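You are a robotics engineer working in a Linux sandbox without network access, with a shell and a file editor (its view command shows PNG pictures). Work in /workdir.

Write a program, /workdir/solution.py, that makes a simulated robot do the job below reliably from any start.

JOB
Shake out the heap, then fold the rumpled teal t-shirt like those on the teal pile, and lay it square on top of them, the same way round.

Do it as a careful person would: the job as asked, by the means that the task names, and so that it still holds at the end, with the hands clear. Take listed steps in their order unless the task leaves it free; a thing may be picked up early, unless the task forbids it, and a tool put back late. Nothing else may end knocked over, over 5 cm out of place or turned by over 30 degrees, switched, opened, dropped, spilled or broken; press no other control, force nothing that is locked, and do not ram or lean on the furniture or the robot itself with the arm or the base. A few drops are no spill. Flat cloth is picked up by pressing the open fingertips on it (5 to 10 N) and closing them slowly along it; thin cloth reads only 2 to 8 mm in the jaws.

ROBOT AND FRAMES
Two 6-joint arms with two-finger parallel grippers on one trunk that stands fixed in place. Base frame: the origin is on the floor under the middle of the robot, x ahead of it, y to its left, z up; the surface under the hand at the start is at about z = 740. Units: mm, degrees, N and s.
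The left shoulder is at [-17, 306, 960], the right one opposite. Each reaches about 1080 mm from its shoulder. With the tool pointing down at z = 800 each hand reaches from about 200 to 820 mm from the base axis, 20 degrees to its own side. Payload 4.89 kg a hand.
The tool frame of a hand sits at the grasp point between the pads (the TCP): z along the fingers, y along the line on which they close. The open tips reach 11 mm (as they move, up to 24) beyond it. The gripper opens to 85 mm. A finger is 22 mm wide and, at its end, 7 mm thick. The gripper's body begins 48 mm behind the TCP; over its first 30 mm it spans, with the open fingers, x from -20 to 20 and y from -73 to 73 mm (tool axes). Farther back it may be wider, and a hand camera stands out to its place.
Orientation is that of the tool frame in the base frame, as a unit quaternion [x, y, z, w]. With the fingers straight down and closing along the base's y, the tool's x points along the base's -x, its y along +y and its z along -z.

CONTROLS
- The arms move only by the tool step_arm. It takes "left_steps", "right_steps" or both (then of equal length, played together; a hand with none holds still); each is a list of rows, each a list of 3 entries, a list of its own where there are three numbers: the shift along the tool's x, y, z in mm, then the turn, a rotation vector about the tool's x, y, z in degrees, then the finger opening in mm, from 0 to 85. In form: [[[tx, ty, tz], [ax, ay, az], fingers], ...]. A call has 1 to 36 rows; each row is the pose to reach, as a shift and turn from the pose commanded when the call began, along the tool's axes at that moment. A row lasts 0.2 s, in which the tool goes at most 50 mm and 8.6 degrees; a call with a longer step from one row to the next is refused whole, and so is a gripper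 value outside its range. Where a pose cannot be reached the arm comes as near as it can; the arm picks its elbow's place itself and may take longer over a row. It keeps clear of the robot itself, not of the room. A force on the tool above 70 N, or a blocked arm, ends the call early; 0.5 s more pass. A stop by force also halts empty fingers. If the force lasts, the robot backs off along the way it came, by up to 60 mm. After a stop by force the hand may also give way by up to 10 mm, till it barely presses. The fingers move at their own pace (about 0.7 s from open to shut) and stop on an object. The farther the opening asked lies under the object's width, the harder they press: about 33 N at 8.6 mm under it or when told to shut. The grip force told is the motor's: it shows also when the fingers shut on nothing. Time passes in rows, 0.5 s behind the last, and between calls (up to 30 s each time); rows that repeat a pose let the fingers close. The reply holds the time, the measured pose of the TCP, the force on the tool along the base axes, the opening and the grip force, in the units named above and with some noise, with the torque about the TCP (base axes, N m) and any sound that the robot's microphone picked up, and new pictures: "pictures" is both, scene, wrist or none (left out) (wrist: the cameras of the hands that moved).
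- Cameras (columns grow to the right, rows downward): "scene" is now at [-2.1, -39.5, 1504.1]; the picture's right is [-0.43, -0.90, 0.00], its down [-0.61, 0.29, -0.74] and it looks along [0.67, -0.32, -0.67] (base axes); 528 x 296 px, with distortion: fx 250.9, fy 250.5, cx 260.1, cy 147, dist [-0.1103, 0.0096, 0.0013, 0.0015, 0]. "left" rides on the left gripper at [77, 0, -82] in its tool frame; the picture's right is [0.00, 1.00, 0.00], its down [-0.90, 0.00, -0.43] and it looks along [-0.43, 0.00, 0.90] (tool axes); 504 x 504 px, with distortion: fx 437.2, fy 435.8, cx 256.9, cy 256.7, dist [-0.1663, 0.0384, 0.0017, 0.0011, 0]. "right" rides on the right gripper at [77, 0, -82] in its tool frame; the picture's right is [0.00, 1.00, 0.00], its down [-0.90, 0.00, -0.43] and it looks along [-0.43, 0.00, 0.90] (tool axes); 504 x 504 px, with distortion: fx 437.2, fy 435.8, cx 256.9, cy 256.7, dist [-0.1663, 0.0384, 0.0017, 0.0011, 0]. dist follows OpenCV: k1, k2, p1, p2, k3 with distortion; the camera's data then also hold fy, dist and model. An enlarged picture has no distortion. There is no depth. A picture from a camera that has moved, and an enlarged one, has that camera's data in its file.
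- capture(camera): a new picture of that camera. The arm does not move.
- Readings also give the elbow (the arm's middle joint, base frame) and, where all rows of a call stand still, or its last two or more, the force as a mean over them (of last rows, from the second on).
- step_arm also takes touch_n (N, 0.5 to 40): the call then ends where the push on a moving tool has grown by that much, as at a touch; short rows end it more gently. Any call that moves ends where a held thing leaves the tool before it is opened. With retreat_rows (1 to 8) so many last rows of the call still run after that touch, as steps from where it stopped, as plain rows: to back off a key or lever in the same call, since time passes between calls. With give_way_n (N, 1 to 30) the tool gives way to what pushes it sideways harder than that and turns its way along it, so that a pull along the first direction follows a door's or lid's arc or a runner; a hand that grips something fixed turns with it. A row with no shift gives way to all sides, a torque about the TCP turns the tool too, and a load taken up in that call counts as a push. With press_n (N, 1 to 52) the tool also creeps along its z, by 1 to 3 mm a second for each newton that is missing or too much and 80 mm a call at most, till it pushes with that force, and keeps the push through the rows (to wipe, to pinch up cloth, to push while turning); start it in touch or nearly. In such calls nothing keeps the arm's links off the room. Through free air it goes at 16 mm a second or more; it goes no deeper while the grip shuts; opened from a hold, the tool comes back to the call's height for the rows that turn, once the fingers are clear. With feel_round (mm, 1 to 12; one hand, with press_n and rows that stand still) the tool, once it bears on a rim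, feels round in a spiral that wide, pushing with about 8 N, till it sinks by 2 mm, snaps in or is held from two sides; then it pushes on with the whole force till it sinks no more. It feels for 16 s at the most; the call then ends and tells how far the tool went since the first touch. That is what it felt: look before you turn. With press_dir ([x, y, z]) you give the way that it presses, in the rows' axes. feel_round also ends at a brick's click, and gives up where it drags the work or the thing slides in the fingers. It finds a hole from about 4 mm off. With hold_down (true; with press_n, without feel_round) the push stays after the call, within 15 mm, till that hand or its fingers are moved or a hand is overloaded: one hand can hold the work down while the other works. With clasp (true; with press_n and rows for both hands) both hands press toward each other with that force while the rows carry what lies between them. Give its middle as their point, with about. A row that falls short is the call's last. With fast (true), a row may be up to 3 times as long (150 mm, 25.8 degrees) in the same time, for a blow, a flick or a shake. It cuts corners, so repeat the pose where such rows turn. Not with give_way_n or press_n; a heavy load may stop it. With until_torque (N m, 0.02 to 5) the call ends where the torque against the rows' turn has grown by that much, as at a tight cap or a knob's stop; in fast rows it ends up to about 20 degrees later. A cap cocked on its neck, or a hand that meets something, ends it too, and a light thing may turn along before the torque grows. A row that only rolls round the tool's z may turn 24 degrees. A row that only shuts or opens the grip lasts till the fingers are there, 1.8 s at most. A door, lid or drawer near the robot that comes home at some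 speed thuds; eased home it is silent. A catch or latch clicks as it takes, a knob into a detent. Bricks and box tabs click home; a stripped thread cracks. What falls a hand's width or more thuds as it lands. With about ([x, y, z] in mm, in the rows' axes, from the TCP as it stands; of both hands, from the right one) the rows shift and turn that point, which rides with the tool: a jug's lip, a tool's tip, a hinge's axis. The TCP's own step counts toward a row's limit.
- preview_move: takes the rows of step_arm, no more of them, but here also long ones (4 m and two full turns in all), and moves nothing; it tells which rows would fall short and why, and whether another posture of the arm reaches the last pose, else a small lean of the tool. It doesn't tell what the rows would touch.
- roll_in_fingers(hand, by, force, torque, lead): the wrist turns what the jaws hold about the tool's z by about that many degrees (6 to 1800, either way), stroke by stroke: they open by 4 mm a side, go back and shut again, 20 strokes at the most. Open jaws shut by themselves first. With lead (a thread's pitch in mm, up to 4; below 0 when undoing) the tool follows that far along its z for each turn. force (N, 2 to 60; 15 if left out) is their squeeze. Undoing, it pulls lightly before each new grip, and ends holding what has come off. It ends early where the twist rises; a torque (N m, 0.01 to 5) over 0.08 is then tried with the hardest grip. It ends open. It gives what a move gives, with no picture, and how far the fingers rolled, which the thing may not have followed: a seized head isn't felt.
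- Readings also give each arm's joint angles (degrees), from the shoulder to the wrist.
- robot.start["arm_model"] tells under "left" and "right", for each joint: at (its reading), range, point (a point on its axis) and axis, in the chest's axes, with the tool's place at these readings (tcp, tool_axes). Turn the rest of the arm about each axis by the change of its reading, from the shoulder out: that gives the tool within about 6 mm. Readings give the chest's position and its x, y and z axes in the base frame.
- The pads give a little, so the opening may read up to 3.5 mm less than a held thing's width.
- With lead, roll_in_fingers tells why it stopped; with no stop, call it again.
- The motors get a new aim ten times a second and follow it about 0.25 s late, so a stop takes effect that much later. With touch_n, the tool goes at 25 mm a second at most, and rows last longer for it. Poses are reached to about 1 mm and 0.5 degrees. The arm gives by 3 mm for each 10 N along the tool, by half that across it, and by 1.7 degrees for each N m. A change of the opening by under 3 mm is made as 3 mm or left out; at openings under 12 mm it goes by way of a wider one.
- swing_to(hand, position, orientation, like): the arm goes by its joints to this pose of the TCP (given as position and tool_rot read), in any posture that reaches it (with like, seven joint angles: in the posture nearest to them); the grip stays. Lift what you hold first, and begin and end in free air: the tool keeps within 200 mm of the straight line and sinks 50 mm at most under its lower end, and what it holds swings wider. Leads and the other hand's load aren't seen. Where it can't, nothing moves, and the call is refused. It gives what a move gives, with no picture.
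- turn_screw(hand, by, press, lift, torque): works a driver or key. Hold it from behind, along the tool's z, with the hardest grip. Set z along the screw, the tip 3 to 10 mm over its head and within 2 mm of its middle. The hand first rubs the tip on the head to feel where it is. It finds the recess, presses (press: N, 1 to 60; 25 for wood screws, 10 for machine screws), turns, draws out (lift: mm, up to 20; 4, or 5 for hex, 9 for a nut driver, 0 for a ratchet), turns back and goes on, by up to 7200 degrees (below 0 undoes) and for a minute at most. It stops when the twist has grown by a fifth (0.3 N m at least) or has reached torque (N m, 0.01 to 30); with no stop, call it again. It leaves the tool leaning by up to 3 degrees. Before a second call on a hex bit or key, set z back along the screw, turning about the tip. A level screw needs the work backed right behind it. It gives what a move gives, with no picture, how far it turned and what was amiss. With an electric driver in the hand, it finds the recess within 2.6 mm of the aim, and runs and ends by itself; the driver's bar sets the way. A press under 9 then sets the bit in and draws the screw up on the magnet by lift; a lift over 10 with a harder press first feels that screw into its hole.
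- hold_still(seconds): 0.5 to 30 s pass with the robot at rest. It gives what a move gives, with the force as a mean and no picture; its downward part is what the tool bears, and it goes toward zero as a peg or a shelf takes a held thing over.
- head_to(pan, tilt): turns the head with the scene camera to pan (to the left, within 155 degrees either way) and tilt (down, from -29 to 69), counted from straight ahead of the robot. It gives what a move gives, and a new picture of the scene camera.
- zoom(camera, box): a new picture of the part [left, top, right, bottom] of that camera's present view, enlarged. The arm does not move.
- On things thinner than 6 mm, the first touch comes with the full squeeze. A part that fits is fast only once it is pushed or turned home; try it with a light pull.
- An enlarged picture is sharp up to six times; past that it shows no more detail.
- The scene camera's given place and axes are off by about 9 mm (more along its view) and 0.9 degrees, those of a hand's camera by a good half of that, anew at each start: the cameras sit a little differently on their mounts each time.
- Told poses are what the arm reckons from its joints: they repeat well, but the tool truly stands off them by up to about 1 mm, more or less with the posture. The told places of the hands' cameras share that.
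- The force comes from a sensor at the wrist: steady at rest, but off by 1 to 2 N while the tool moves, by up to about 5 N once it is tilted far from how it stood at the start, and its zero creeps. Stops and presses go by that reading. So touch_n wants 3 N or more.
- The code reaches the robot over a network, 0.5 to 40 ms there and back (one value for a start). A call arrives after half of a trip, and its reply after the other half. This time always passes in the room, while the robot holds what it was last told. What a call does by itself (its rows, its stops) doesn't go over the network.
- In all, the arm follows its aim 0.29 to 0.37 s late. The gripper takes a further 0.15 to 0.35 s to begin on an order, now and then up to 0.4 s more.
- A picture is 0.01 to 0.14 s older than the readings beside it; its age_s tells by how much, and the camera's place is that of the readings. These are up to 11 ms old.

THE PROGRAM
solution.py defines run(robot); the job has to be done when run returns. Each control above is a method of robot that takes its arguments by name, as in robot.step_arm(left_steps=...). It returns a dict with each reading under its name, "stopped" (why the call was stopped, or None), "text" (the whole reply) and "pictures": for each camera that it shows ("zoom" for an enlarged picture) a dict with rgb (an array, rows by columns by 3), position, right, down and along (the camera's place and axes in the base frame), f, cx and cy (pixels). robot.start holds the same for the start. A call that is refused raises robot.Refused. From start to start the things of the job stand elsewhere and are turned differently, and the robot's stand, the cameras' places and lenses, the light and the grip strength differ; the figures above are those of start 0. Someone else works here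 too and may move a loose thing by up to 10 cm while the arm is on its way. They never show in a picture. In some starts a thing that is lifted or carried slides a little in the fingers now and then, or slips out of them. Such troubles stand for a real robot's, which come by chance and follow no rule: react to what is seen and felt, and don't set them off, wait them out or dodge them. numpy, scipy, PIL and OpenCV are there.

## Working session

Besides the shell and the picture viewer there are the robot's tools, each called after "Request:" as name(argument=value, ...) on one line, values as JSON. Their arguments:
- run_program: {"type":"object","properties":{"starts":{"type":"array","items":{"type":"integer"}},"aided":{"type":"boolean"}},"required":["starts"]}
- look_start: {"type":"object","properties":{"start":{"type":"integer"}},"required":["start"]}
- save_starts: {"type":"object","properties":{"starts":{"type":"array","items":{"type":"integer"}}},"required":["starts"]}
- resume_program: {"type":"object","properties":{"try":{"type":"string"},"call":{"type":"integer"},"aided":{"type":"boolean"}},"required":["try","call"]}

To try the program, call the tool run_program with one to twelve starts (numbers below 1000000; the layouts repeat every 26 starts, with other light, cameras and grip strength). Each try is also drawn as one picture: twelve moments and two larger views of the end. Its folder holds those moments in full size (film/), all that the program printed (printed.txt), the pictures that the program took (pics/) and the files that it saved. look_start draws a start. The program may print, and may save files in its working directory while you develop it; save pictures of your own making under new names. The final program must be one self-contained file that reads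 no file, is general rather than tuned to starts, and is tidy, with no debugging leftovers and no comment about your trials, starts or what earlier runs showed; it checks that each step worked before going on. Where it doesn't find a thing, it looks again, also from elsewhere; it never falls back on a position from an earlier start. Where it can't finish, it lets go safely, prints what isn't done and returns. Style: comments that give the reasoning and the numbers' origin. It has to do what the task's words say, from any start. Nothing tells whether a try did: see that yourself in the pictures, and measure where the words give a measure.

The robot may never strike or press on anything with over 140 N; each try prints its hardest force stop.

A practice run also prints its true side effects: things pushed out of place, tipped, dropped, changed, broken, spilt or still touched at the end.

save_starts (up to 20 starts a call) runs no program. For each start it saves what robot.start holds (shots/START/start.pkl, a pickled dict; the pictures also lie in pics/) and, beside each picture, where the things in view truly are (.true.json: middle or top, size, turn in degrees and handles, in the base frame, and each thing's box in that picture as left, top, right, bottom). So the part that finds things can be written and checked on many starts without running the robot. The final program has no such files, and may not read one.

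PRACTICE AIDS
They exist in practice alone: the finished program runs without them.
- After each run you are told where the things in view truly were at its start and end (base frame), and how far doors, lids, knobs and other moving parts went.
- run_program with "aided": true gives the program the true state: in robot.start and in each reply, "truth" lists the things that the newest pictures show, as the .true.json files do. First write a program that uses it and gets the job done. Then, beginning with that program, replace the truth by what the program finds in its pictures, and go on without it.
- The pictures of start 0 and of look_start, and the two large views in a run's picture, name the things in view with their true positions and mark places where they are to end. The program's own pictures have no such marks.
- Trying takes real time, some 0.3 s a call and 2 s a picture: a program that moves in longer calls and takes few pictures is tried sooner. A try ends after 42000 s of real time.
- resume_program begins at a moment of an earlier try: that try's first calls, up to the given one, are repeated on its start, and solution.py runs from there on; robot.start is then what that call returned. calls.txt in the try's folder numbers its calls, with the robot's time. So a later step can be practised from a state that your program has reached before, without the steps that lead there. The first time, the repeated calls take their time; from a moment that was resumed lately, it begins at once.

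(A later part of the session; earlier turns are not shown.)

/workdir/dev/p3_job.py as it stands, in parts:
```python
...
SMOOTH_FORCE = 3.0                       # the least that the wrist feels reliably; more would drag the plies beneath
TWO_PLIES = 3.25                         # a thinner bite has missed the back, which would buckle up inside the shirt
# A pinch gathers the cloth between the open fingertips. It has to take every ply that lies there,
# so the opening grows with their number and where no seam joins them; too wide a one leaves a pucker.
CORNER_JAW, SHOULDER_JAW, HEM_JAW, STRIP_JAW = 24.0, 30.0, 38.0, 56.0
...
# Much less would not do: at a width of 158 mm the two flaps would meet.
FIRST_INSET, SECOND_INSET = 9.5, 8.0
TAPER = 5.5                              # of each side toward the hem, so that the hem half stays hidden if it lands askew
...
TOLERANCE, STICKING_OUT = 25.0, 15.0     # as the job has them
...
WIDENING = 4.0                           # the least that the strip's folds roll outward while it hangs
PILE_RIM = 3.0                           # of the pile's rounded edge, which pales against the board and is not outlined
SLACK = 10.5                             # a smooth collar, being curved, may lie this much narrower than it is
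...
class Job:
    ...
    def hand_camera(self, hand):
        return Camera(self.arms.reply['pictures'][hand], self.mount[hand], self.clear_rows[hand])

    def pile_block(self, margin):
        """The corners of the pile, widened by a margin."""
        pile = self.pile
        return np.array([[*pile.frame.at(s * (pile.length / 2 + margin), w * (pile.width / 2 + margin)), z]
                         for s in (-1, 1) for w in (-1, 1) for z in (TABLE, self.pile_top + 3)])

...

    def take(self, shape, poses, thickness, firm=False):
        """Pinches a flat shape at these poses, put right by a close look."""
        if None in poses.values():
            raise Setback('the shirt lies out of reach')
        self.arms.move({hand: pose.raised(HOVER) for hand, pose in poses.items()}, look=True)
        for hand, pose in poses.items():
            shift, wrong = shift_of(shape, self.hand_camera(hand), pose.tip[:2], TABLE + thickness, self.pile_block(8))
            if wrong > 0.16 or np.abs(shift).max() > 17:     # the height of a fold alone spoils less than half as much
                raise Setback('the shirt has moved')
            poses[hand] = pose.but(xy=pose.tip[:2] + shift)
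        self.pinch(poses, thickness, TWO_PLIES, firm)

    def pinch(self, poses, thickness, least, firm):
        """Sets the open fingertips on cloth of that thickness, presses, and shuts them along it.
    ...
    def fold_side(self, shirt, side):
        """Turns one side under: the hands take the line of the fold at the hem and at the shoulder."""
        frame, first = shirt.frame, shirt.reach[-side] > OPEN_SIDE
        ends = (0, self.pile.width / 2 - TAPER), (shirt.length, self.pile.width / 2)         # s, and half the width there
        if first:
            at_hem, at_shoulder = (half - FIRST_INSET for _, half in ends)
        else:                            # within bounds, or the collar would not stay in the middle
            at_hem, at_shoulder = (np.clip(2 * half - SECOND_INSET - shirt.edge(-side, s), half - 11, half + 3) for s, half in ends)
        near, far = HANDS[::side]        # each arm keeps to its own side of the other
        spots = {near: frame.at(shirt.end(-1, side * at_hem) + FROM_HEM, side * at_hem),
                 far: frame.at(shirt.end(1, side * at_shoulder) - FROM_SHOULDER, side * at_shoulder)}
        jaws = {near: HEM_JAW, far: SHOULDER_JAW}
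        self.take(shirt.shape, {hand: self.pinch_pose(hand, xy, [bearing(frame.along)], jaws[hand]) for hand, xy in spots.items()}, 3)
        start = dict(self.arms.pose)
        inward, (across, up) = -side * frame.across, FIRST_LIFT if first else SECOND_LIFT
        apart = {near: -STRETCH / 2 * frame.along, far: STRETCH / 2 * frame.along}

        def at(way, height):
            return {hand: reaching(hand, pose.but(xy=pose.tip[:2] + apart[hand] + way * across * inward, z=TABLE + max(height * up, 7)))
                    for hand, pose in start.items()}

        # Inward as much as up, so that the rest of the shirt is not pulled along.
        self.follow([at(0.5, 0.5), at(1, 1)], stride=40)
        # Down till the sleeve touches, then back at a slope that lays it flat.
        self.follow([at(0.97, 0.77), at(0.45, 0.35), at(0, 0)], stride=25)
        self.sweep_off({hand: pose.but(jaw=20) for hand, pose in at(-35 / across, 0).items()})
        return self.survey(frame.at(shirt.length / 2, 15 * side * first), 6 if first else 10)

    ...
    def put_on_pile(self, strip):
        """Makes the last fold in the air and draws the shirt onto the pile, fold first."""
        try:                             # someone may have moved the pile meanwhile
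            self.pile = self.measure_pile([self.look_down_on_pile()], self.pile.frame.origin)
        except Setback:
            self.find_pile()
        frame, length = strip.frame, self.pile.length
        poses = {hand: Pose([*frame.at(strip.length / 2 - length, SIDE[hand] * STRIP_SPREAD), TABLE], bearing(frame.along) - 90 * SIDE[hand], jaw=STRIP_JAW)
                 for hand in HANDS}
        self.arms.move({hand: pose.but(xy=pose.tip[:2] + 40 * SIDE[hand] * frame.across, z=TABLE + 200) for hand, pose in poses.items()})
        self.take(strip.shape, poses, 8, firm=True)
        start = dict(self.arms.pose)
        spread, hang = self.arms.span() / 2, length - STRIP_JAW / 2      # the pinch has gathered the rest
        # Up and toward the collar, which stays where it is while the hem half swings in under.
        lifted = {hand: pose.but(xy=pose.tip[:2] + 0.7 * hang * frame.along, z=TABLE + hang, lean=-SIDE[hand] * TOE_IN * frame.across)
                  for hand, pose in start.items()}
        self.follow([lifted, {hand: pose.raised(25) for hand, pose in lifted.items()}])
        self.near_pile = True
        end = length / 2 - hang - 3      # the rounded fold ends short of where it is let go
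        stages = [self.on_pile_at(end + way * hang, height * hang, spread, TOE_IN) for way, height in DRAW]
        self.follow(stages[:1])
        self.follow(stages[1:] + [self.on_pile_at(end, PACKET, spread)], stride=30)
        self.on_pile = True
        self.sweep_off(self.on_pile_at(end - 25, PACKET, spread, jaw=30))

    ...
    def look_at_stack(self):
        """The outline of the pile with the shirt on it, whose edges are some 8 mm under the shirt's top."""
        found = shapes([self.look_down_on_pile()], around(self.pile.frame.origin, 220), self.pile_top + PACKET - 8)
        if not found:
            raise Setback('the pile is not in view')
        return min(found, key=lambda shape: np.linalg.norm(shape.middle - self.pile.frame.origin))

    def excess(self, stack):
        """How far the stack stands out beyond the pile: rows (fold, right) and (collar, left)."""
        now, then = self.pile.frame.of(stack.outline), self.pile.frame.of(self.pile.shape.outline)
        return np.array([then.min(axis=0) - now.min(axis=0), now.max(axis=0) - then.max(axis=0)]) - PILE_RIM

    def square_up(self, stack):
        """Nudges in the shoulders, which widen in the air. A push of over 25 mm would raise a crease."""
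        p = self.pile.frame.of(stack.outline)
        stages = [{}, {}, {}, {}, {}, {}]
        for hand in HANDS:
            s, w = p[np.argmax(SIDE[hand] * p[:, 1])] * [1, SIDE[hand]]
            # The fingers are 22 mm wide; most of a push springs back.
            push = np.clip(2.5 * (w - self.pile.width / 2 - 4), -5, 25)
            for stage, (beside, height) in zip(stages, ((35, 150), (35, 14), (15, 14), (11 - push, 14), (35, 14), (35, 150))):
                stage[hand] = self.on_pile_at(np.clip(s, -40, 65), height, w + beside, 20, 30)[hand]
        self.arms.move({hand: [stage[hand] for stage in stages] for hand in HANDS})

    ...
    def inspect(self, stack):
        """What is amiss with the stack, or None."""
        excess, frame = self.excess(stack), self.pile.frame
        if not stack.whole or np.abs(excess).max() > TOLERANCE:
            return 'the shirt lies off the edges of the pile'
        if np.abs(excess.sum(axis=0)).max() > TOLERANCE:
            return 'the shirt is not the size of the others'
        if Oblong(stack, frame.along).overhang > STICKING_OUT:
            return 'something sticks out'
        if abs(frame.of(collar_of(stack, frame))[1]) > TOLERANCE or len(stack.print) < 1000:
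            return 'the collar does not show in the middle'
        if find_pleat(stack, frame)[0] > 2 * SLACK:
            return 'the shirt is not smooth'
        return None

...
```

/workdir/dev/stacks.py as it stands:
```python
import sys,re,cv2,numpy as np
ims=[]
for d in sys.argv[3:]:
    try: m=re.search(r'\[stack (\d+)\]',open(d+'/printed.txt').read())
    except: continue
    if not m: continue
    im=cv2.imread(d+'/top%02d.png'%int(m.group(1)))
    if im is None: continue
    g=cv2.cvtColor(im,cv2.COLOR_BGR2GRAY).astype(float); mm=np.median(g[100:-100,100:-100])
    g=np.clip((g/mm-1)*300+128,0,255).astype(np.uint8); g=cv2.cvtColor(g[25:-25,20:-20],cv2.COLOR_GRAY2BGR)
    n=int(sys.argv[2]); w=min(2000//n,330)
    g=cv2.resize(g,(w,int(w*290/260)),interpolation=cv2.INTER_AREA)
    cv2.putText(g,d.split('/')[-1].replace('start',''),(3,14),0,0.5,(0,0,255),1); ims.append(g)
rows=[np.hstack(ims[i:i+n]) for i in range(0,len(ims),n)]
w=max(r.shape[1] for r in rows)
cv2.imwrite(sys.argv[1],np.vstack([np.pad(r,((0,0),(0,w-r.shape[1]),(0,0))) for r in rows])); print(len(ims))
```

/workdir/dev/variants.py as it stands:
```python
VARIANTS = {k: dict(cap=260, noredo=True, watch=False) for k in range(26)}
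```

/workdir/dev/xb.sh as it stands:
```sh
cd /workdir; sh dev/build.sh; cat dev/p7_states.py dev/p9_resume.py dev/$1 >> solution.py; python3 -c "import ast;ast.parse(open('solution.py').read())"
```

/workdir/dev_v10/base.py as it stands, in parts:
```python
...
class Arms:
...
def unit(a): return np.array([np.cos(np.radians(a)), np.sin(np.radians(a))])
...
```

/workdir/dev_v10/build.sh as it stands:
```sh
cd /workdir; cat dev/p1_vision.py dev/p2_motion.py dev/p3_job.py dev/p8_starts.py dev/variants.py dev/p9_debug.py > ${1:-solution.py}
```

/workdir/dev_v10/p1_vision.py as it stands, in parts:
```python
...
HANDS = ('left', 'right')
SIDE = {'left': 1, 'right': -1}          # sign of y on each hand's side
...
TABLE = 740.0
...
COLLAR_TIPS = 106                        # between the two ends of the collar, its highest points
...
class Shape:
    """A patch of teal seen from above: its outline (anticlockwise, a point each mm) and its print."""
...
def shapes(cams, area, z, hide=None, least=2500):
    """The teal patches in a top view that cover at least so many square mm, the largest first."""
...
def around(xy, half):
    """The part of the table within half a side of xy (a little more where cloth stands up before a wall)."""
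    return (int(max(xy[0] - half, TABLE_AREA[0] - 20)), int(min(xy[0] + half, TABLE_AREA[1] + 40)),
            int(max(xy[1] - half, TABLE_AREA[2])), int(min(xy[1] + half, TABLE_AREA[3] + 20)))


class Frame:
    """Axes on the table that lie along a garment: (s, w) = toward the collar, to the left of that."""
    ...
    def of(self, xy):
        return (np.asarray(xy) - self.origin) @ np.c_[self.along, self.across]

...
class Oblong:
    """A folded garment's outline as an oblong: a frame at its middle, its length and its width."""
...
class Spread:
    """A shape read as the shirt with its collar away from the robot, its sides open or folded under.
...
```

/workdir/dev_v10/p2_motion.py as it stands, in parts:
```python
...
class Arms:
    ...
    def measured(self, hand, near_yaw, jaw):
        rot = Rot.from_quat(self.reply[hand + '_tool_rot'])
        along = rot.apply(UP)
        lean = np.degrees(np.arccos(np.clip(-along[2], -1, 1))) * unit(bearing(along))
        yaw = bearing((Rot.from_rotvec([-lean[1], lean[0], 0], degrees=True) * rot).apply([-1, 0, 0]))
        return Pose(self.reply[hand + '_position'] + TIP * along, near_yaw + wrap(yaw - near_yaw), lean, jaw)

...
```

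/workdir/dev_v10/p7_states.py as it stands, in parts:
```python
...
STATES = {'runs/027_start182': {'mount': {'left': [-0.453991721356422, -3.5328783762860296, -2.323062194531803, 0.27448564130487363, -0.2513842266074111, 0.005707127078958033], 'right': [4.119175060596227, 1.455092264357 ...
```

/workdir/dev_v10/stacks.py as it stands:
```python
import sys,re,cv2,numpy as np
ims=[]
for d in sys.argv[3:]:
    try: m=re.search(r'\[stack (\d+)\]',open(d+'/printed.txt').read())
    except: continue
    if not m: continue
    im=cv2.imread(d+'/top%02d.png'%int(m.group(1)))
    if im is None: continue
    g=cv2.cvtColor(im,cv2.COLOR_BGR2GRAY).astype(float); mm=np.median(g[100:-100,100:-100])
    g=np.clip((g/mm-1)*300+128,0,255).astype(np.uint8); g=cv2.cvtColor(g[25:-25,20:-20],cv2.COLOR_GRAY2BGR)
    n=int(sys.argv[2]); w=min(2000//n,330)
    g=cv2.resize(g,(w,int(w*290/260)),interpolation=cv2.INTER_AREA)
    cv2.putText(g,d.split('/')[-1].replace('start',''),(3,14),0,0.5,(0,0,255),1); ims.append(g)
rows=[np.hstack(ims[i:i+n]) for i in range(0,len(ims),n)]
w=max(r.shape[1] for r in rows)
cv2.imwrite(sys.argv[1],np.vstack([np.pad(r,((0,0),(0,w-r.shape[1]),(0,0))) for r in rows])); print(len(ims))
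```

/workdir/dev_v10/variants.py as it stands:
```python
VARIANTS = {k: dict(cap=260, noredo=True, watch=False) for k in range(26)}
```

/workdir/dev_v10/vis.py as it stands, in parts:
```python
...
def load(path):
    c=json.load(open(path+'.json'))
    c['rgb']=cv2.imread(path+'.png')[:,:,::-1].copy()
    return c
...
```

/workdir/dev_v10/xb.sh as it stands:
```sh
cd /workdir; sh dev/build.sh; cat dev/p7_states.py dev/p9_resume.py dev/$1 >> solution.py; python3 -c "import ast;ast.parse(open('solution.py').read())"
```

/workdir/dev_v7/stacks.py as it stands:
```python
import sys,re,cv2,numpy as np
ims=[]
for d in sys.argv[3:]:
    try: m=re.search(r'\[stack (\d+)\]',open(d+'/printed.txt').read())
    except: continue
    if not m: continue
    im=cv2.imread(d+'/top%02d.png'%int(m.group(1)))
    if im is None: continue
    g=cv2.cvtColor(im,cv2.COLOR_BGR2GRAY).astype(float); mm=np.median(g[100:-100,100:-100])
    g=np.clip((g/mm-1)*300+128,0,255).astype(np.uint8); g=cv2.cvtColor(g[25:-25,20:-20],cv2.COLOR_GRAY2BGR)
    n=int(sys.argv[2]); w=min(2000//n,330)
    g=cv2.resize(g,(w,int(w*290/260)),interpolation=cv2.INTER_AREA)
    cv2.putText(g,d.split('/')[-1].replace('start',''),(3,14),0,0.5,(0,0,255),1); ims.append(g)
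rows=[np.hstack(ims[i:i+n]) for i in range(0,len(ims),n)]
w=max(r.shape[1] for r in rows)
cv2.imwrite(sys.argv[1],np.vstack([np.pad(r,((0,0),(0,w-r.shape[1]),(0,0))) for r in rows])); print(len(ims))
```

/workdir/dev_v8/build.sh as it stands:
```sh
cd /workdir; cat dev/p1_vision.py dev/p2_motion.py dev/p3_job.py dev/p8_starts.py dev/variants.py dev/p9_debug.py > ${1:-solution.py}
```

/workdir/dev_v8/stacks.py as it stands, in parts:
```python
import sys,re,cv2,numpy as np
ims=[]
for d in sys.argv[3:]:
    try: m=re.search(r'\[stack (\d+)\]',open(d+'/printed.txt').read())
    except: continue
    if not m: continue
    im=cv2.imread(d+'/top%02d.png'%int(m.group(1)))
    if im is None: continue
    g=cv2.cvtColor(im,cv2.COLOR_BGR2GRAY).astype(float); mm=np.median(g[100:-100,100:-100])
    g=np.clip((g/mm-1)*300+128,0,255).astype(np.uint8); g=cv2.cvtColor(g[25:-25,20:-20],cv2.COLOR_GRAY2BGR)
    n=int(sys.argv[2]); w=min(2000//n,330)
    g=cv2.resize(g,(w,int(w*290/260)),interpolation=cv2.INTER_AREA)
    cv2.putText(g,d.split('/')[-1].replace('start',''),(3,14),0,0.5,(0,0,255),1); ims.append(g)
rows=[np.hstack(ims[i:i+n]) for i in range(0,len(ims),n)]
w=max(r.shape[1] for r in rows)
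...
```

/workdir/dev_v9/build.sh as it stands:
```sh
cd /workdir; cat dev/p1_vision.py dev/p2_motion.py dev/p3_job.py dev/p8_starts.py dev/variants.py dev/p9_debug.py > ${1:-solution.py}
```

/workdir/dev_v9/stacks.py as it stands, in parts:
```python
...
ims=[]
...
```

View /workdir/runs/031_start222/film.png

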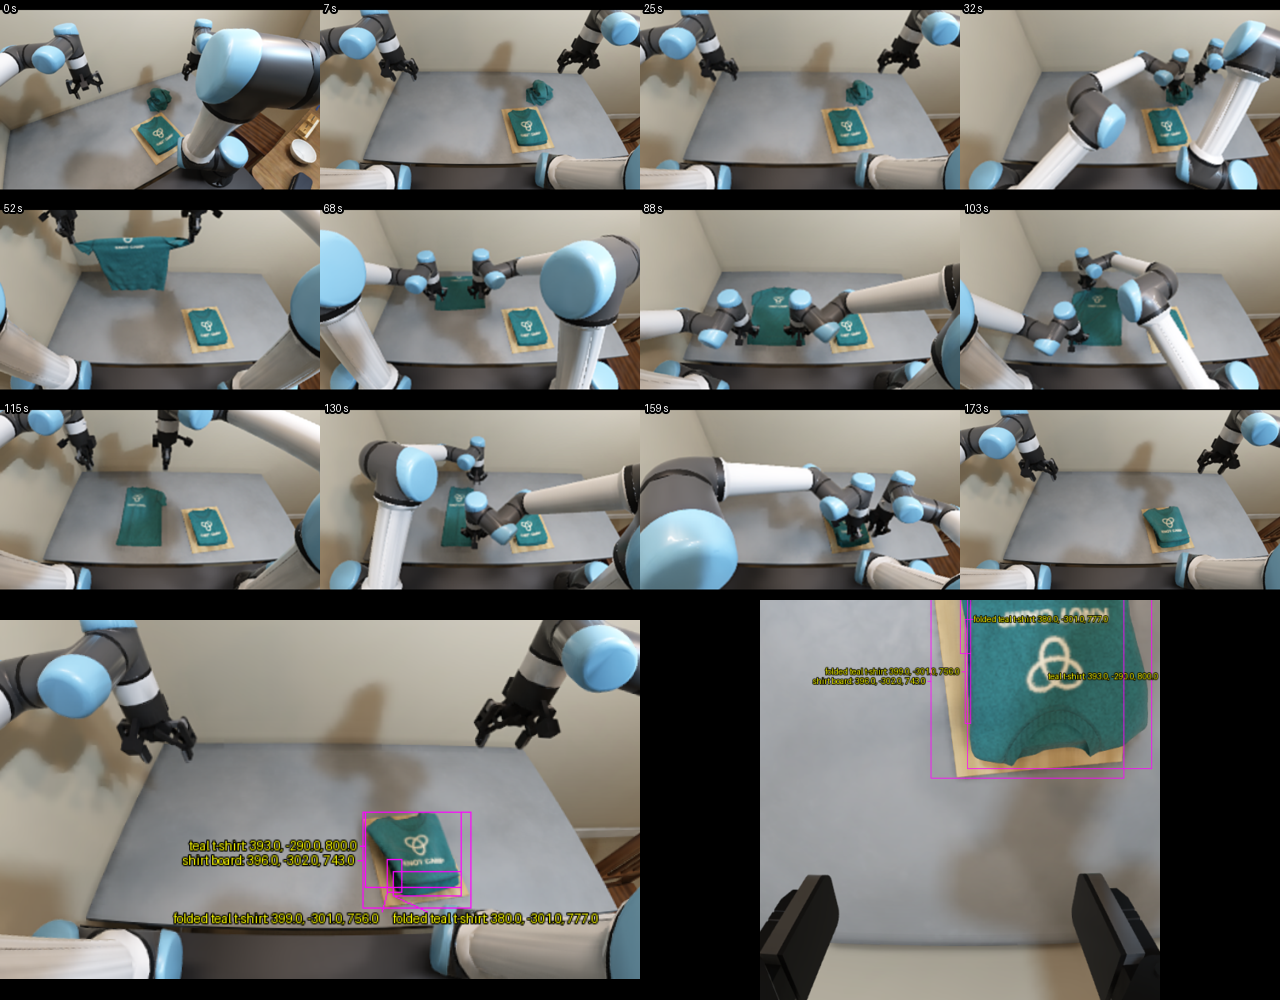

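```bash
cd /workdir; cat > dev/stripbite.py <<'E'
import sys,re,numpy as np
rows=[]
for d in sys.argv[1:]:
    L=open(d+'/printed.txt').read().split('\n')
    for i,l in enumerate(L):
        if l.startswith('>> put_on_pile'):
            rest=L[i+1:i+40]
            p=[x for x in rest if x.startswith('[pinched]')]; e=[x for x in rest if x.startswith('    excess')]
            if not p or not e: continue
            m=re.findall(r'o([\d.]+) g(\d+)',p[0]); b=[float(o)+float(g)/33 for o,g in m]
            ex=np.array(re.search(r'\[(.*?)\]',e[0]).group(1).split(),float)
            pl=re.search(r'pleat (\S+)',e[0])
            rows.append((min(b),d[5:],m,b,ex,pl and pl.group(1)))
rows.sort(key=lambda r:r[0])
print(len(rows))
for r in rows[:26]: print(r[1],'L %s/%s R %s/%s'%(*r[2][0],*r[2][1]),'bite %.1f %.1f'%tuple(r[3]),'excess R %.0f L %.0f'%(r[4][1],r[4][3]),'pleat',r[5])
b=np.array([r[3] for r in rows]); ex=np.array([[r[4][3],r[4][1]] for r in rows])
for lo,hi in ((0,5),(5,5.5),(5.5,6),(6,6.5),(6.5,7),(7,7.5),(7.5,8),(8,20)):
    k=(b>=lo)&(b<hi); print(lo,hi,k.sum(),'%.1f %.1f'%(ex[k].mean(),ex[k].max()) if k.any() else '')
E
python3 dev/stripbite.py runs/02[2-9]_start* runs/03*_start*
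```

```text
79
022_start146 L 3.1/40 R 4.1/40 bite 4.3 5.3 excess R -8 L 5 pleat None
023_start160 L 7.1/17 R 3.6/27 bite 7.6 4.4 excess R -5 L -2 pleat None
027_start184 L 3.6/33 R 6.0/15 bite 4.6 6.5 excess R -6 L -2 pleat 9.8
029_start196 L 6.8/14 R 4.0/24 bite 7.2 4.7 excess R -10 L 2 pleat 29.6
031_start222 L 3.6/40 R 6.5/25 bite 4.8 7.3 excess R 1 L 26 pleat 4.7
027_start185 L 5.3/43 R 3.6/43 bite 6.6 4.9 excess R -2 L 15 pleat -5.1
027_start186 L 4.0/38 R 5.2/38 bite 5.2 6.4 excess R -9 L -1 pleat 12.8
023_start179 L 4.5/36 R 6.5/21 bite 5.6 7.1 excess R -1 L 1 pleat None
031_start225 L 4.8/34 R 6.8/24 bite 5.8 7.5 excess R 2 L 5 pleat 5.4
023_start175 L 5.1/35 R 4.8/35 bite 6.2 5.9 excess R -7 L 0 pleat None
023_start175 L 5.4/21 R 6.5/26 bite 6.0 7.3 excess R -8 L 15 pleat None
031_start224 L 5.5/27 R 6.2/16 bite 6.3 6.7 excess R -3 L -6 pleat 4.3
029_start199 L 6.5/18 R 5.9/15 bite 7.0 6.4 excess R 17 L 0 pleat 5.7
030_start212 L 5.5/30 R 6.0/27 bite 6.4 6.8 excess R -7 L -3 pleat 6.9
030_start205 L 5.6/30 R 7.1/14 bite 6.5 7.5 excess R -1 L 8 pleat 4.5
027_start185 L 5.3/43 R 5.6/31 bite 6.6 6.5 excess R 6 L -3 pleat 0
029_start201 L 6.0/20 R 6.4/26 bite 6.6 7.2 excess R 20 L 8 pleat 3.1
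023_start181 L 7.0/30 R 5.9/24 bite 7.9 6.6 excess R -1 L 3 pleat None
029_start202 L 6.3/14 R 7.1/22 bite 6.7 7.8 excess R 2 L -3 pleat 3.9
027_start188 L 6.4/11 R 8.0/15 bite 6.7 8.5 excess R 8 L -2 pleat 1.4
029_start204 L 5.7/35 R 6.5/30 bite 6.8 7.4 excess R -9 L -3 pleat 5.2
027_start183 L 6.0/26 R 7.1/25 bite 6.8 7.9 excess R -0 L -4 pleat 5.7
023_start180 L 6.4/14 R 7.5/19 bite 6.8 8.1 excess R -9 L -10 pleat None
030_start211 L 6.6/35 R 5.9/32 bite 7.7 6.9 excess R 6 L -2 pleat 1.5
027_start207 L 8.3/19 R 6.4/16 bite 8.9 6.9 excess R -8 L 16 pleat 4.1
023_start165 L 6.5/14 R 6.8/11 bite 6.9 7.1 excess R -1 L -2 pleat None
0 5 6 2.0 25.9
5 5.5 2 -4.8 -1.0
5.5 6 3 -0.2 5.2
6 6.5 7 1.3 16.9
6.5 7 17 -0.1 15.2
7 7.5 37 -1.5 20.4
7.5 8 52 -1.7 20.9
8 20 34 -1.8 16.5
```

```bash
cd /workdir; cat dev/state.py | cut -c1-260; sed -n '120,175p' dev/p9_debug.py | cut -c1-220; for r in 027_start184 029_start196 027_start185 027_start186 031_start225; do echo $r $(grep -E '>> put_on_pile' runs/$r/printed.txt | head -1); done
```

```text
"""state.py run ... : prints STATES = {heap xy or t: job state} rebuilt from a run's pictures"""
import sys,glob,json,re,pickle,base64,zlib
for f in ('p1_vision','p2_motion','p3_job'): exec(open('/workdir/dev/%s.py'%f).read())
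def pic(q):
    d=json.load(open(q[:-3]+'json')); d['rgb']=cv2.imread(q)[:,:,::-1].copy(); return d
S={}
for d in sys.argv[1:]:
    job=Job.__new__(Job); job.mount={h:np.zeros(6) for h in HANDS}; job.clear_rows={h:295 for h in HANDS}; job.fingertips={}
    for h in HANDS:
        f=see_fingertips(pic(d+'/pics/001_%s.png'%h))
        if f: job.fingertips[h],job.clear_rows[h]=f; job.mount[h]=least_squares(mount_misfit,np.zeros(6),args=(f[0],)).x
    files=sorted(glob.glob(d+'/pics/*.png')); i=[k for k,q in enumerate(files) if 'zoom' in q][0]
    printed=[s for s in shapes([Camera(pic(files[i]))],(190,990,-890,590),785) if len(s.print)>300]
    mark=max(printed,key=lambda s:s.area/len(s.outline)**2).print.mean(axis=0)
    views=[(q.split('_')[-1][:-4],pic(q)) for q in files[i+1:i+5] if 'scene' not in q]
    job.pile_top=job.calibrate(views,mark,785.)
    p=job.measure_pile([Camera(q,job.mount[h],job.clear_rows[h]) for h,q in views if h=='right'],mark); job.pile=p
    lane=float(np.clip(job.pile_block(20)[:,1].max()+CUFF_SPAN/2,100,160))
    S[d]=dict(mount={h:m.tolist() for h,m in job.mount.items()},clear_rows=job.clear_rows,pile_top=float(job.pile_top),lane=lane,outline=p.shape.outline.round(1).tolist(),along=p.frame.along.tolist(),
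              times=[float(l.split()[1]) for l in open(d+'/calls.txt') if l[0].isdigit()],first=pic(d+'/pics/000_left.png')['dist'])
    print('#',d,p.frame.origin,p.width,job.pile_top,lane)
print('STATES =',repr(S))
    if WHERE and WHERE[-1][0] == 'fold_side' and k.get('stride') == 40:
        inner(job, stages, look=True, **k); state(job, 'lifted')
        for t in job.arms.reply.get('truth', []):
            if t['name'] == 'teal t-shirt': print('    lifted', np.array(t['corners'], int).tolist(), np.array(t['own_corners'], int).tolist())
        near = min(HANDS, key=lambda h: job.arms.pose[h].tip[0]); print('    tips', job.arms.pose[near].tip)
        cv2.imwrite('lift%02d.png' % NV[0], job.arms.reply['pictures'][near]['rgb'][:, :, ::-1])
    else: inner(job, stages, **k)
Job.follow = follow_looking
def let_go_logged(job, hands, jaw, inner=Job.let_go):
    if WHERE and WHERE[-1][0] == 'pinch': state(job, 'REPINCH ' + ' '.join(hands))
    return inner(job, hands, jaw)
Job.let_go = let_go_logged
wrap_method('find_shirt', after=lambda job, shape: debug_view(job, shape, shape.middle))
def after_choose(job, r, shape):
    if V.get('refold') and r[0].__name__ == 'put_on_pile' and 'refold' not in FIRED:
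        FIRED.add('refold'); collar = find_collar(shape); print('REFOLD', bool(collar))
        if collar: return job.shake_by_collar, shape, collar
wrap_method('choose_step', after=after_choose)
def layout_of(robot):
    for t in robot.start.get('truth', []):
        if t['name'] == 'teal t-shirt':
            return int(np.argmin(np.linalg.norm(np.array(HEAPS) - t['centre'][:2], axis=1)))
def run(robot):
    k = layout_of(robot); V.update(VARIANTS.get(k, {})); print('layout', k, V)
    globals().update({a: b for a, b in V.items() if a.isupper()})
    job = Job(robot)
    try:
        print('RESULT', job.do())
        debug_scene(job, [*job.pile.frame.origin, 800], 60)
    except (Exception, Enough):
        print(traceback.format_exc()[-700:], job.arms.reply['text'][:600])
    state(job, 'end')
    for _ in range(40): print(' ' * 100)
027_start184 >> put_on_pile t 129.2
029_start196 >> put_on_pile t 127.1
027_start185 >> put_on_pile t 131.4
027_start186 >> put_on_pile t 127.7
031_start225 >> put_on_pile t 132.5
```

```bash
cd /workdir; python3 dev/state.py runs/031_start222 runs/031_start225 runs/029_start196 runs/027_start185 > dev/p7_states.py; grep '^#' dev/p7_states.py; for p in "031_start222 133.6" "031_start225 132.5" "029_start196 127.1" "027_start185 131.4"; do set -- $p; grep " $2 s" runs/$1/calls.txt; done
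cat > dev/p9_resume.py <<'E'


WHICH = {133.6: '031_start222', 132.5: '031_start225', 127.1: '029_start196', 131.4: '027_start185'}
def resumed(robot):
    job = Job(robot)
    name = 'runs/' + WHICH[min(WHICH, key=lambda t: abs(t - robot.start['t']))]; st = STATES[name]; print('resumed', name, robot.start['t'])
    job.mount = {h: np.array(m) for h, m in st['mount'].items()}; job.clear_rows = st['clear_rows']; job.pile_top, job.lane = st['pile_top'], st['lane']
    o = np.array(st['outline']); job.pile = Oblong(Shape(o, o[:5], True, np.zeros(len(o), bool)), np.array(st['along']))
    job.shaken = job.laid_out = True; job.tried = ['shake_out', 'lay_out']; job.fingertips = {}
    for h in HANDS: job.arms.pose[h] = job.arms.measured(h, -90 * SIDE[h], CORNER_JAW)
    return job, shapes([job.hand_camera(h) for h in HANDS], around([510, job.lane], 340), TABLE + 10, job.pile_block(8))[0]
E
cat > dev/x1.py <<'E'
def run(robot):
    job, shape = resumed(robot)
    job.put_on_pile(Oblong(shape, Spread(shape).frame.along))
    print(job.inspect(job.look_at_stack()))
    for _ in range(40): print(' ' * 100)
E
python3 - <<'E'
p='/workdir/dev/p3_job.py'; s=open(p).read()
s=s.replace("TWO_PLIES = 3.25                         # a thinner bite has missed the back, which would buckle up inside the shirt\n",
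"TWO_PLIES = 3.25                         # a thinner bite has missed the back, which would buckle up inside the shirt\nFOUR_PLIES = 5.9                         # a thinner bite of the strip has missed a flap, which would swing out\n")
s=s.replace("    def take(self, shape, poses, thickness, firm=False):","    def take(self, shape, poses, thickness, least=TWO_PLIES, firm=False):")
s=s.replace("self.pinch(poses, thickness, TWO_PLIES, firm)","self.pinch(poses, thickness, least, firm)")
s=s.replace("self.take(strip.shape, poses, 8, firm=True)","self.take(strip.shape, poses, 8, FOUR_PLIES, firm=True)")
open(p,'w').write(s)
E
sh dev/xb.sh x1.py
```

```text
# runs/031_start222 [ 392.81350356 -298.92598634] 180.94920608556833 778.237640104214 100.0
# runs/031_start225 [ 383.00269496 -322.63735857] 183.7810805489275 781.2397183312366 100.0
# runs/029_start196 [ 393.1962164  -299.80189306] 182.6216894490798 779.147178416472 100.0
# runs/027_start185 [ 422.84227785 -343.96512576] 181.73532092258267 779.2828793450101 100.0
46 133.6 s step_arm
47 132.5 s step_arm
46 127.1 s step_arm
46 131.4 s step_arm
```

Request:
resume_program(try="031_start222", call=46, aided=true)

```text
start 222: the program ran to its end; ended at 162 s after 12 calls; force stops 0; side effects: none; picture: runs/032_start222/film.png
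truly, at the start (base frame, mm): teal t-shirt middle [653.0, -448.0, 772.0], its own corners (two of the hem, then the upper outer ends) [[573.0, -447.0, 741.0], [646.0, -444.0, 741.0], [695.0, -550.0, 741.0], [603.0, -367.0, 741.0]], the middle of its top edge [735.0, -477.0, 745.0], 20% lying open; folded teal t-shirt middle [397.0, -297.0, 777.0], turned -83.0 degrees; folded teal t-shirt middle [399.0, -301.0, 756.0], turned -85.0 degrees; shirt board middle [396.0, -302.0, 743.0], turned -84.0 degrees
truly, at the end (base frame, mm): teal t-shirt middle [393.0, -303.0, 801.0], its own corners (two of the hem, then the upper outer ends) [[497.0, -264.0, 793.0], [484.0, -320.0, 799.0], [432.0, -254.0, 801.0], [427.0, -332.0, 807.0]], the middle of its top edge [499.0, -294.0, 794.0], 26% lying open; folded teal t-shirt middle [397.0, -297.0, 777.0], turned -83.0 degrees; folded teal t-shirt middle [399.0, -301.0, 756.0], turned -85.0 degrees; shirt board middle [396.0, -302.0, 743.0], turned -84.0 degrees
```

Request:
resume_program(try="031_start225", call=47, aided=true)

```text
start 225: the program ran to its end; ended at 160 s after 12 calls; force stops 0; side effects: none; picture: runs/033_start225/film.png
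truly, at the start (base frame, mm): teal t-shirt middle [651.0, -451.0, 772.0], its own corners (two of the hem, then the upper outer ends) [[572.0, -446.0, 741.0], [645.0, -447.0, 741.0], [689.0, -555.0, 741.0], [605.0, -368.0, 741.0]], the middle of its top edge [732.0, -484.0, 745.0], 21% lying open; folded teal t-shirt middle [387.0, -320.0, 777.0], turned -104.0 degrees; folded teal t-shirt middle [383.0, -330.0, 756.0], turned -106.0 degrees; shirt board middle [384.0, -325.0, 743.0], turned -105.0 degrees
truly, at the end (base frame, mm): teal t-shirt middle [374.0, -321.0, 801.0], its own corners (two of the hem, then the upper outer ends) [[479.0, -314.0, 801.0], [452.0, -383.0, 798.0], [429.0, -308.0, 810.0], [384.0, -349.0, 799.0]], the middle of its top edge [482.0, -338.0, 792.0], 27% lying open; folded teal t-shirt middle [387.0, -320.0, 777.0], turned -103.0 degrees; folded teal t-shirt middle [383.0, -330.0, 756.0], turned -106.0 degrees; shirt board middle [384.0, -325.0, 743.0], turned -105.0 degrees
```

```bash
cd /workdir; for r in 032_start222 033_start225; do grep -v '^ *$' runs/$r/printed.txt | sed '/solution.py/,$d' | grep -vE '^    truth|piles|^\[survey|lifted|tips' | cut -c1-170 | tail -12; done
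```

```text
resumed runs/031_start222 133.6
>> put_on_pile t 133.6
pile [ 394.6 -299. ] 7.4 180.3 222.9 top 778.2 print 3726
    shift [496. 147.] [ 2. -1.] 4.3
    shift [494.  39.] [0. 0.] 3.2
[pinched] real 848 t 147 L z768.7 F6.2 o6.8 g12 R z768.0 F6.3 o6.1 g32
[stack 3] real 983 t 162 L z1024.8 F0.4 o23.6 g0 R z1132.0 F-1.3 o23.9 g0
    excess [ -3.9   8.5   4.5 -10.2] overhang 3.9 collar [114.5  -8.7] print 3517 pleat 1.0 -9.1
inspect None
None
resumed runs/031_start225 132.5
>> put_on_pile t 132.5
pile [ 384.4 -321.5] -13.2 179.4 221.7 top 781.2 print 3680
    shift [488. 140.] [-1.  1.] 4.2
    shift [496.  33.] [0. 0.] 3.3
[pinched] real 729 t 144 L z768.4 F5.5 o7.7 g20 R z768.7 F6.8 o6.4 g21
[stack 3] real 873 t 160 L z1022.9 F-0.3 o24.0 g0 R z1133.5 F-0.4 o24.0 g0
    excess [-0.2  5.3 -4.6 -3. ] overhang 5.2 collar [110.3   6.1] print 3268 pleat 4.4 6.1
inspect None
None
```

```bash
cd /workdir; cat > dev/x1.py <<'E'
def run(robot):
    job, shape = resumed(robot)
    which = 'left' if robot.start['t'] > 133 else 'right'
    inner, n = Arms.bite, [0]
    def bite(arms, hand):
        if hand == which and not n[0]:
            n[0] = 1; return 4
        return inner(arms, hand)
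    Arms.bite = bite
    job.put_on_pile(Oblong(shape, Spread(shape).frame.along))
    print(job.inspect(job.look_at_stack()))
    for _ in range(40): print(' ' * 100)
E
sh dev/xb.sh x1.py
```

```text
(no output)
```

Request:
resume_program(try="031_start222", call=46, aided=true)

```text
start 222: the program ran to its end; ended at 177 s after 16 calls; force stops 0; side effects: none; picture: runs/034_start222/film.png
truly, at the start (base frame, mm): teal t-shirt middle [653.0, -448.0, 772.0], its own corners (two of the hem, then the upper outer ends) [[573.0, -447.0, 741.0], [646.0, -444.0, 741.0], [695.0, -550.0, 741.0], [603.0, -367.0, 741.0]], the middle of its top edge [735.0, -477.0, 745.0], 20% lying open; folded teal t-shirt middle [397.0, -297.0, 777.0], turned -83.0 degrees; folded teal t-shirt middle [399.0, -301.0, 756.0], turned -85.0 degrees; shirt board middle [396.0, -302.0, 743.0], turned -84.0 degrees
truly, at the end (base frame, mm): teal t-shirt middle [385.0, -301.0, 802.0], its own corners (two of the hem, then the upper outer ends) [[481.0, -280.0, 799.0], [480.0, -300.0, 804.0], [430.0, -256.0, 801.0], [415.0, -355.0, 803.0]], the middle of its top edge [489.0, -273.0, 802.0], 25% lying open; folded teal t-shirt middle [397.0, -297.0, 777.0], turned -83.0 degrees; folded teal t-shirt middle [399.0, -301.0, 756.0], turned -85.0 degrees; shirt board middle [396.0, -302.0, 743.0], turned -84.0 degrees
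```

Request:
resume_program(try="031_start225", call=47, aided=true)

```text
start 225: the program ran to its end; ended at 168 s after 15 calls; force stops 0; side effects: none; picture: runs/035_start225/film.png
truly, at the start (base frame, mm): teal t-shirt middle [651.0, -451.0, 772.0], its own corners (two of the hem, then the upper outer ends) [[572.0, -446.0, 741.0], [645.0, -447.0, 741.0], [689.0, -555.0, 741.0], [605.0, -368.0, 741.0]], the middle of its top edge [732.0, -484.0, 745.0], 21% lying open; folded teal t-shirt middle [387.0, -320.0, 777.0], turned -104.0 degrees; folded teal t-shirt middle [383.0, -330.0, 756.0], turned -106.0 degrees; shirt board middle [384.0, -325.0, 743.0], turned -105.0 degrees
truly, at the end (base frame, mm): teal t-shirt middle [367.0, -323.0, 800.0], its own corners (two of the hem, then the upper outer ends) [[475.0, -318.0, 801.0], [446.0, -386.0, 798.0], [405.0, -303.0, 808.0], [378.0, -341.0, 802.0]], the middle of its top edge [474.0, -350.0, 791.0], 27% lying open; folded teal t-shirt middle [387.0, -320.0, 777.0], turned -104.0 degrees; folded teal t-shirt middle [383.0, -330.0, 756.0], turned -106.0 degrees; shirt board middle [384.0, -325.0, 743.0], turned -105.0 degrees
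```

```bash
cd /workdir; for r in 034_start222 035_start225; do grep -v '^ *$' runs/$r/printed.txt | sed '/solution.py/,$d' | grep -vE '^    truth|piles|^\[survey|lifted|tips|shift' | cut -c1-170 | tail -12; done; python3 dev/stacks.py view/a.png 4 runs/03[2-5]_*
```

```text
resumed runs/031_start222 133.6
>> put_on_pile t 133.6
pile [ 394.5 -298.7] 7.3 180.3 222.9 top 778.2 print 3724
[REPINCH left] real 234 t 154 L z768.6 F2.8 o2.5 g18 R z767.8 F6.1 o6.5 g28
[pinched] real 368 t 161 L z768.7 F6.3 o6.8 g28 R z767.8 F5.9 o6.5 g28
[stack 3] real 642 t 177 L z1023.5 F1.1 o23.6 g0 R z1130.8 F0.4 o23.9 g0
    excess [ 0.5 -3.5 -7.  -9. ] overhang 2.9 collar [105.1   3.7] print 3431 pleat 15.8 8.5
inspect None
None
resumed runs/031_start225 132.5
>> put_on_pile t 132.5
pile [ 384.4 -321.6] -13.2 179.4 221.7 top 781.2 print 3705
[REPINCH right] real 47 t 144 L z768.5 F5.4 o7.3 g30 R z768.7 F5.4 o5.9 g22
[pinched] real 152 t 152 L z768.5 F5.6 o6.8 g29 R z769.2 F5.6 o7.7 g20
[stack 3] real 296 t 168 L z1023.2 F0.4 o24.0 g0 R z1133.3 F-0.2 o24.0 g0
    excess [ 8.1  9.  -4.3 -9.5] overhang 7.5 collar [106.1  -8.6] print 3457 pleat 2.5 -8.7
inspect None
None
4
```

View /workdir/view/a.png

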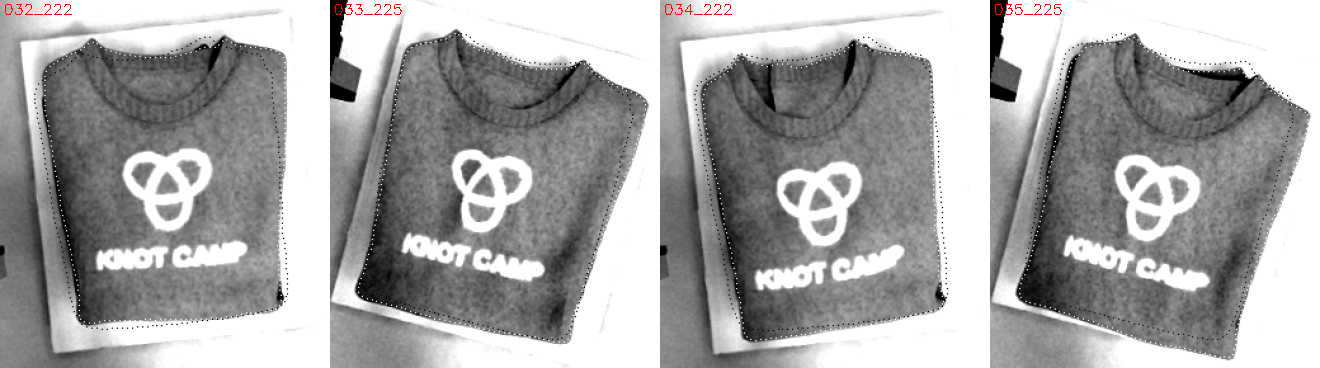

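```bash
cd /workdir; python3 - <<'E'
p='dev/p3_job.py'; s=open(p).read()
s=s.replace("FIRST_INSET, SECOND_INSET = 9.5, 8.0","FIRST_INSET, SECOND_INSET = 7.5, 4.0")
s=s.replace("half - 11, half + 3)","half - 9, half + 5)")
s=s.replace("PILE_RIM = 3.0                           # of the pile's rounded edge, which pales against the board and is not outlined",
            "PILE_RIM = 2.0                           # of the pile's rounded edge, which pales against the board and is not outlined")
s=s.replace('''        now, then = self.pile.frame.of(stack.outline), self.pile.frame.of(self.pile.shape.outline)
        return np.array([then.min(axis=0) - now.min(axis=0), now.max(axis=0) - then.max(axis=0)]) - PILE_RIM
''','''        p = self.pile.frame.of(stack.outline)
        return np.array([-p.min(axis=0), p.max(axis=0)]) - [self.pile.length / 2, self.pile.width / 2] - PILE_RIM
''')
s=s.replace('''        if Oblong(stack, frame.along).overhang > STICKING_OUT:
''','''        w = frame.of(stack.outline)[:, 1]
        flare = max(side.max() - np.median(side[side > COLLAR_TIPS / 2 + 15]) for side in (w, -w))       # beyond the side's middle
        if max(flare, Oblong(stack, frame.along).overhang) > STICKING_OUT:
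''')
open(p,'w').write(s)
E
cat > dev/reinspect.py <<'E'
import sys,re,glob,pickle
for f in ('p1_vision','p2_motion','p3_job'): exec(open('/workdir/dev/%s.py'%f).read())
class P: pass
for d in sys.argv[1:]:
    L=open(d+'/printed.txt').read().split('\n')
    pl=[l for l in L if l.startswith('pile [')]
    if not pl or not any(l.startswith('    excess') for l in L): continue
    v=[float(x) for x in re.findall(r'-?\d+\.?\d*',pl[-1])]
    job=Job.__new__(Job); job.pile=P(); job.pile.frame=Frame(v[:2],unit(v[2])); job.pile.width,job.pile.length=v[3:5]
    x=pickle.load(open(sorted(glob.glob(d+'/shape*.pkl'))[-1],'rb')); st=Shape(*x[:3],np.zeros(len(x[0]),bool))
    w=job.pile.frame.of(st.outline)[:,1]; e=job.excess(st)
    print(d[5:],'exc %.0f %.0f'%tuple(e[:,1]),'flare',*['%.0f'%(s.max()-np.median(s[s>68])) for s in (w,-w)],job.inspect(st) or '',end=' | ')
E
python3 dev/reinspect.py runs/027_* runs/029_* runs/030_* runs/031_* | sed 's/_start/./g'
```

```text
027.182 exc 4 9 flare 12 5  | 027.183 exc 5 1 flare 6 5  | 027.184 exc -0 3 flare 5 3  | 027.185 exc 11 1 flare 3 11  | 027.186 exc -3 5 flare 9 2  | 027.187 exc -1 9 flare 8 3  | 027.188 exc 14 2 flare 5 7  | 027.189 exc 12 -1 flare 4 10  | 027.190 exc 14 6 flare 11 9  | 027.191 exc 7 6 flare 5 4  | 027.192 exc 4 1 flare 3 7  | 027.207 exc -3 20 flare 17 3 something sticks out | 029.193 exc 6 4 flare 5 3  | 029.194 exc 15 2 flare 4 13  | 029.195 exc 8 5 flare 4 7  | 029.196 exc -4 13 flare 11 3  | 029.197 exc 7 -1 flare 2 8  | 029.199 exc 21 5 flare 7 13 the shirt is not the size of the others | 029.201 exc 24 13 flare 9 19 the shirt is not the size of the others | 029.202 exc 7 1 flare 7 6  | 029.203 exc 7 -1 flare 3 8  | 029.204 exc -4 1 flare 6 4  | 030.200 exc 4 -6 flare 4 6  | 030.205 exc 4 13 flare 18 9 something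 sticks out | 030.206 exc 1 11 flare 9 8  | 030.208 exc -2 10 flare 11 2  | 030.209 exc -1 -1 flare 8 4  | 030.210 exc -3 -1 flare 8 6  | 030.211 exc 11 2 flare 6 12  | 030.212 exc -2 1 flare 10 4  | 030.213 exc 15 -6 flare 4 12  | 030.215 exc -4 -6 flare 4 4  | 030.227 exc -3 -2 flare 3 2  | 030.233 exc 0 1 flare 8 5  | 031.214 exc 1 -5 flare 4 6  | 031.216 exc -4 3 flare 8 2  | 031.217 exc -4 3 flare 7 4  | 031.218 exc -3 1 flare 8 7  | 031.219 exc -0 -5 flare 4 5  | 031.220 exc 1 6 flare 9 6  | 031.221 exc -4 -2 flare 7 5  | 031.222 exc 6 27 flare 22 11 the shirt lies off the edges of the pile | 031.223 exc -0 0 flare 9 7  | 031.224 exc 2 -1 flare 7 6  | 031.225 exc 7 9 flare 11 9  | 031.228 exc 11 -0 flare 5 10  | 
```

```bash
cd /workdir; echo "VARIANTS = {k: dict(cap=600, redo=k in (21, 22, 24, 0, 2, 4), watch=False) for k in range(26)}" > dev/variants.py; sh dev/build.sh; python3 dev/mock.py solution.py 3 2>&1 | grep -v '^ *$' | tail -3 | cut -c1-160; python3 -c "print([(k,k%26) for k in (229,230,231,232,234,235,236,237,238,239,240,241)])"
```

```text
>> put_down t 257.3 True
RESULT the shirt lies off the edges of the pile
[end] real 3 t 261 L z1074.0 F0.0 o85.0 g30 R z1124.0 F0.0 o85.0 g30
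[(229, 21), (230, 22), (231, 23), (232, 24), (234, 0), (235, 1), (236, 2), (237, 3), (238, 4), (239, 5), (240, 6), (241, 7)]
```

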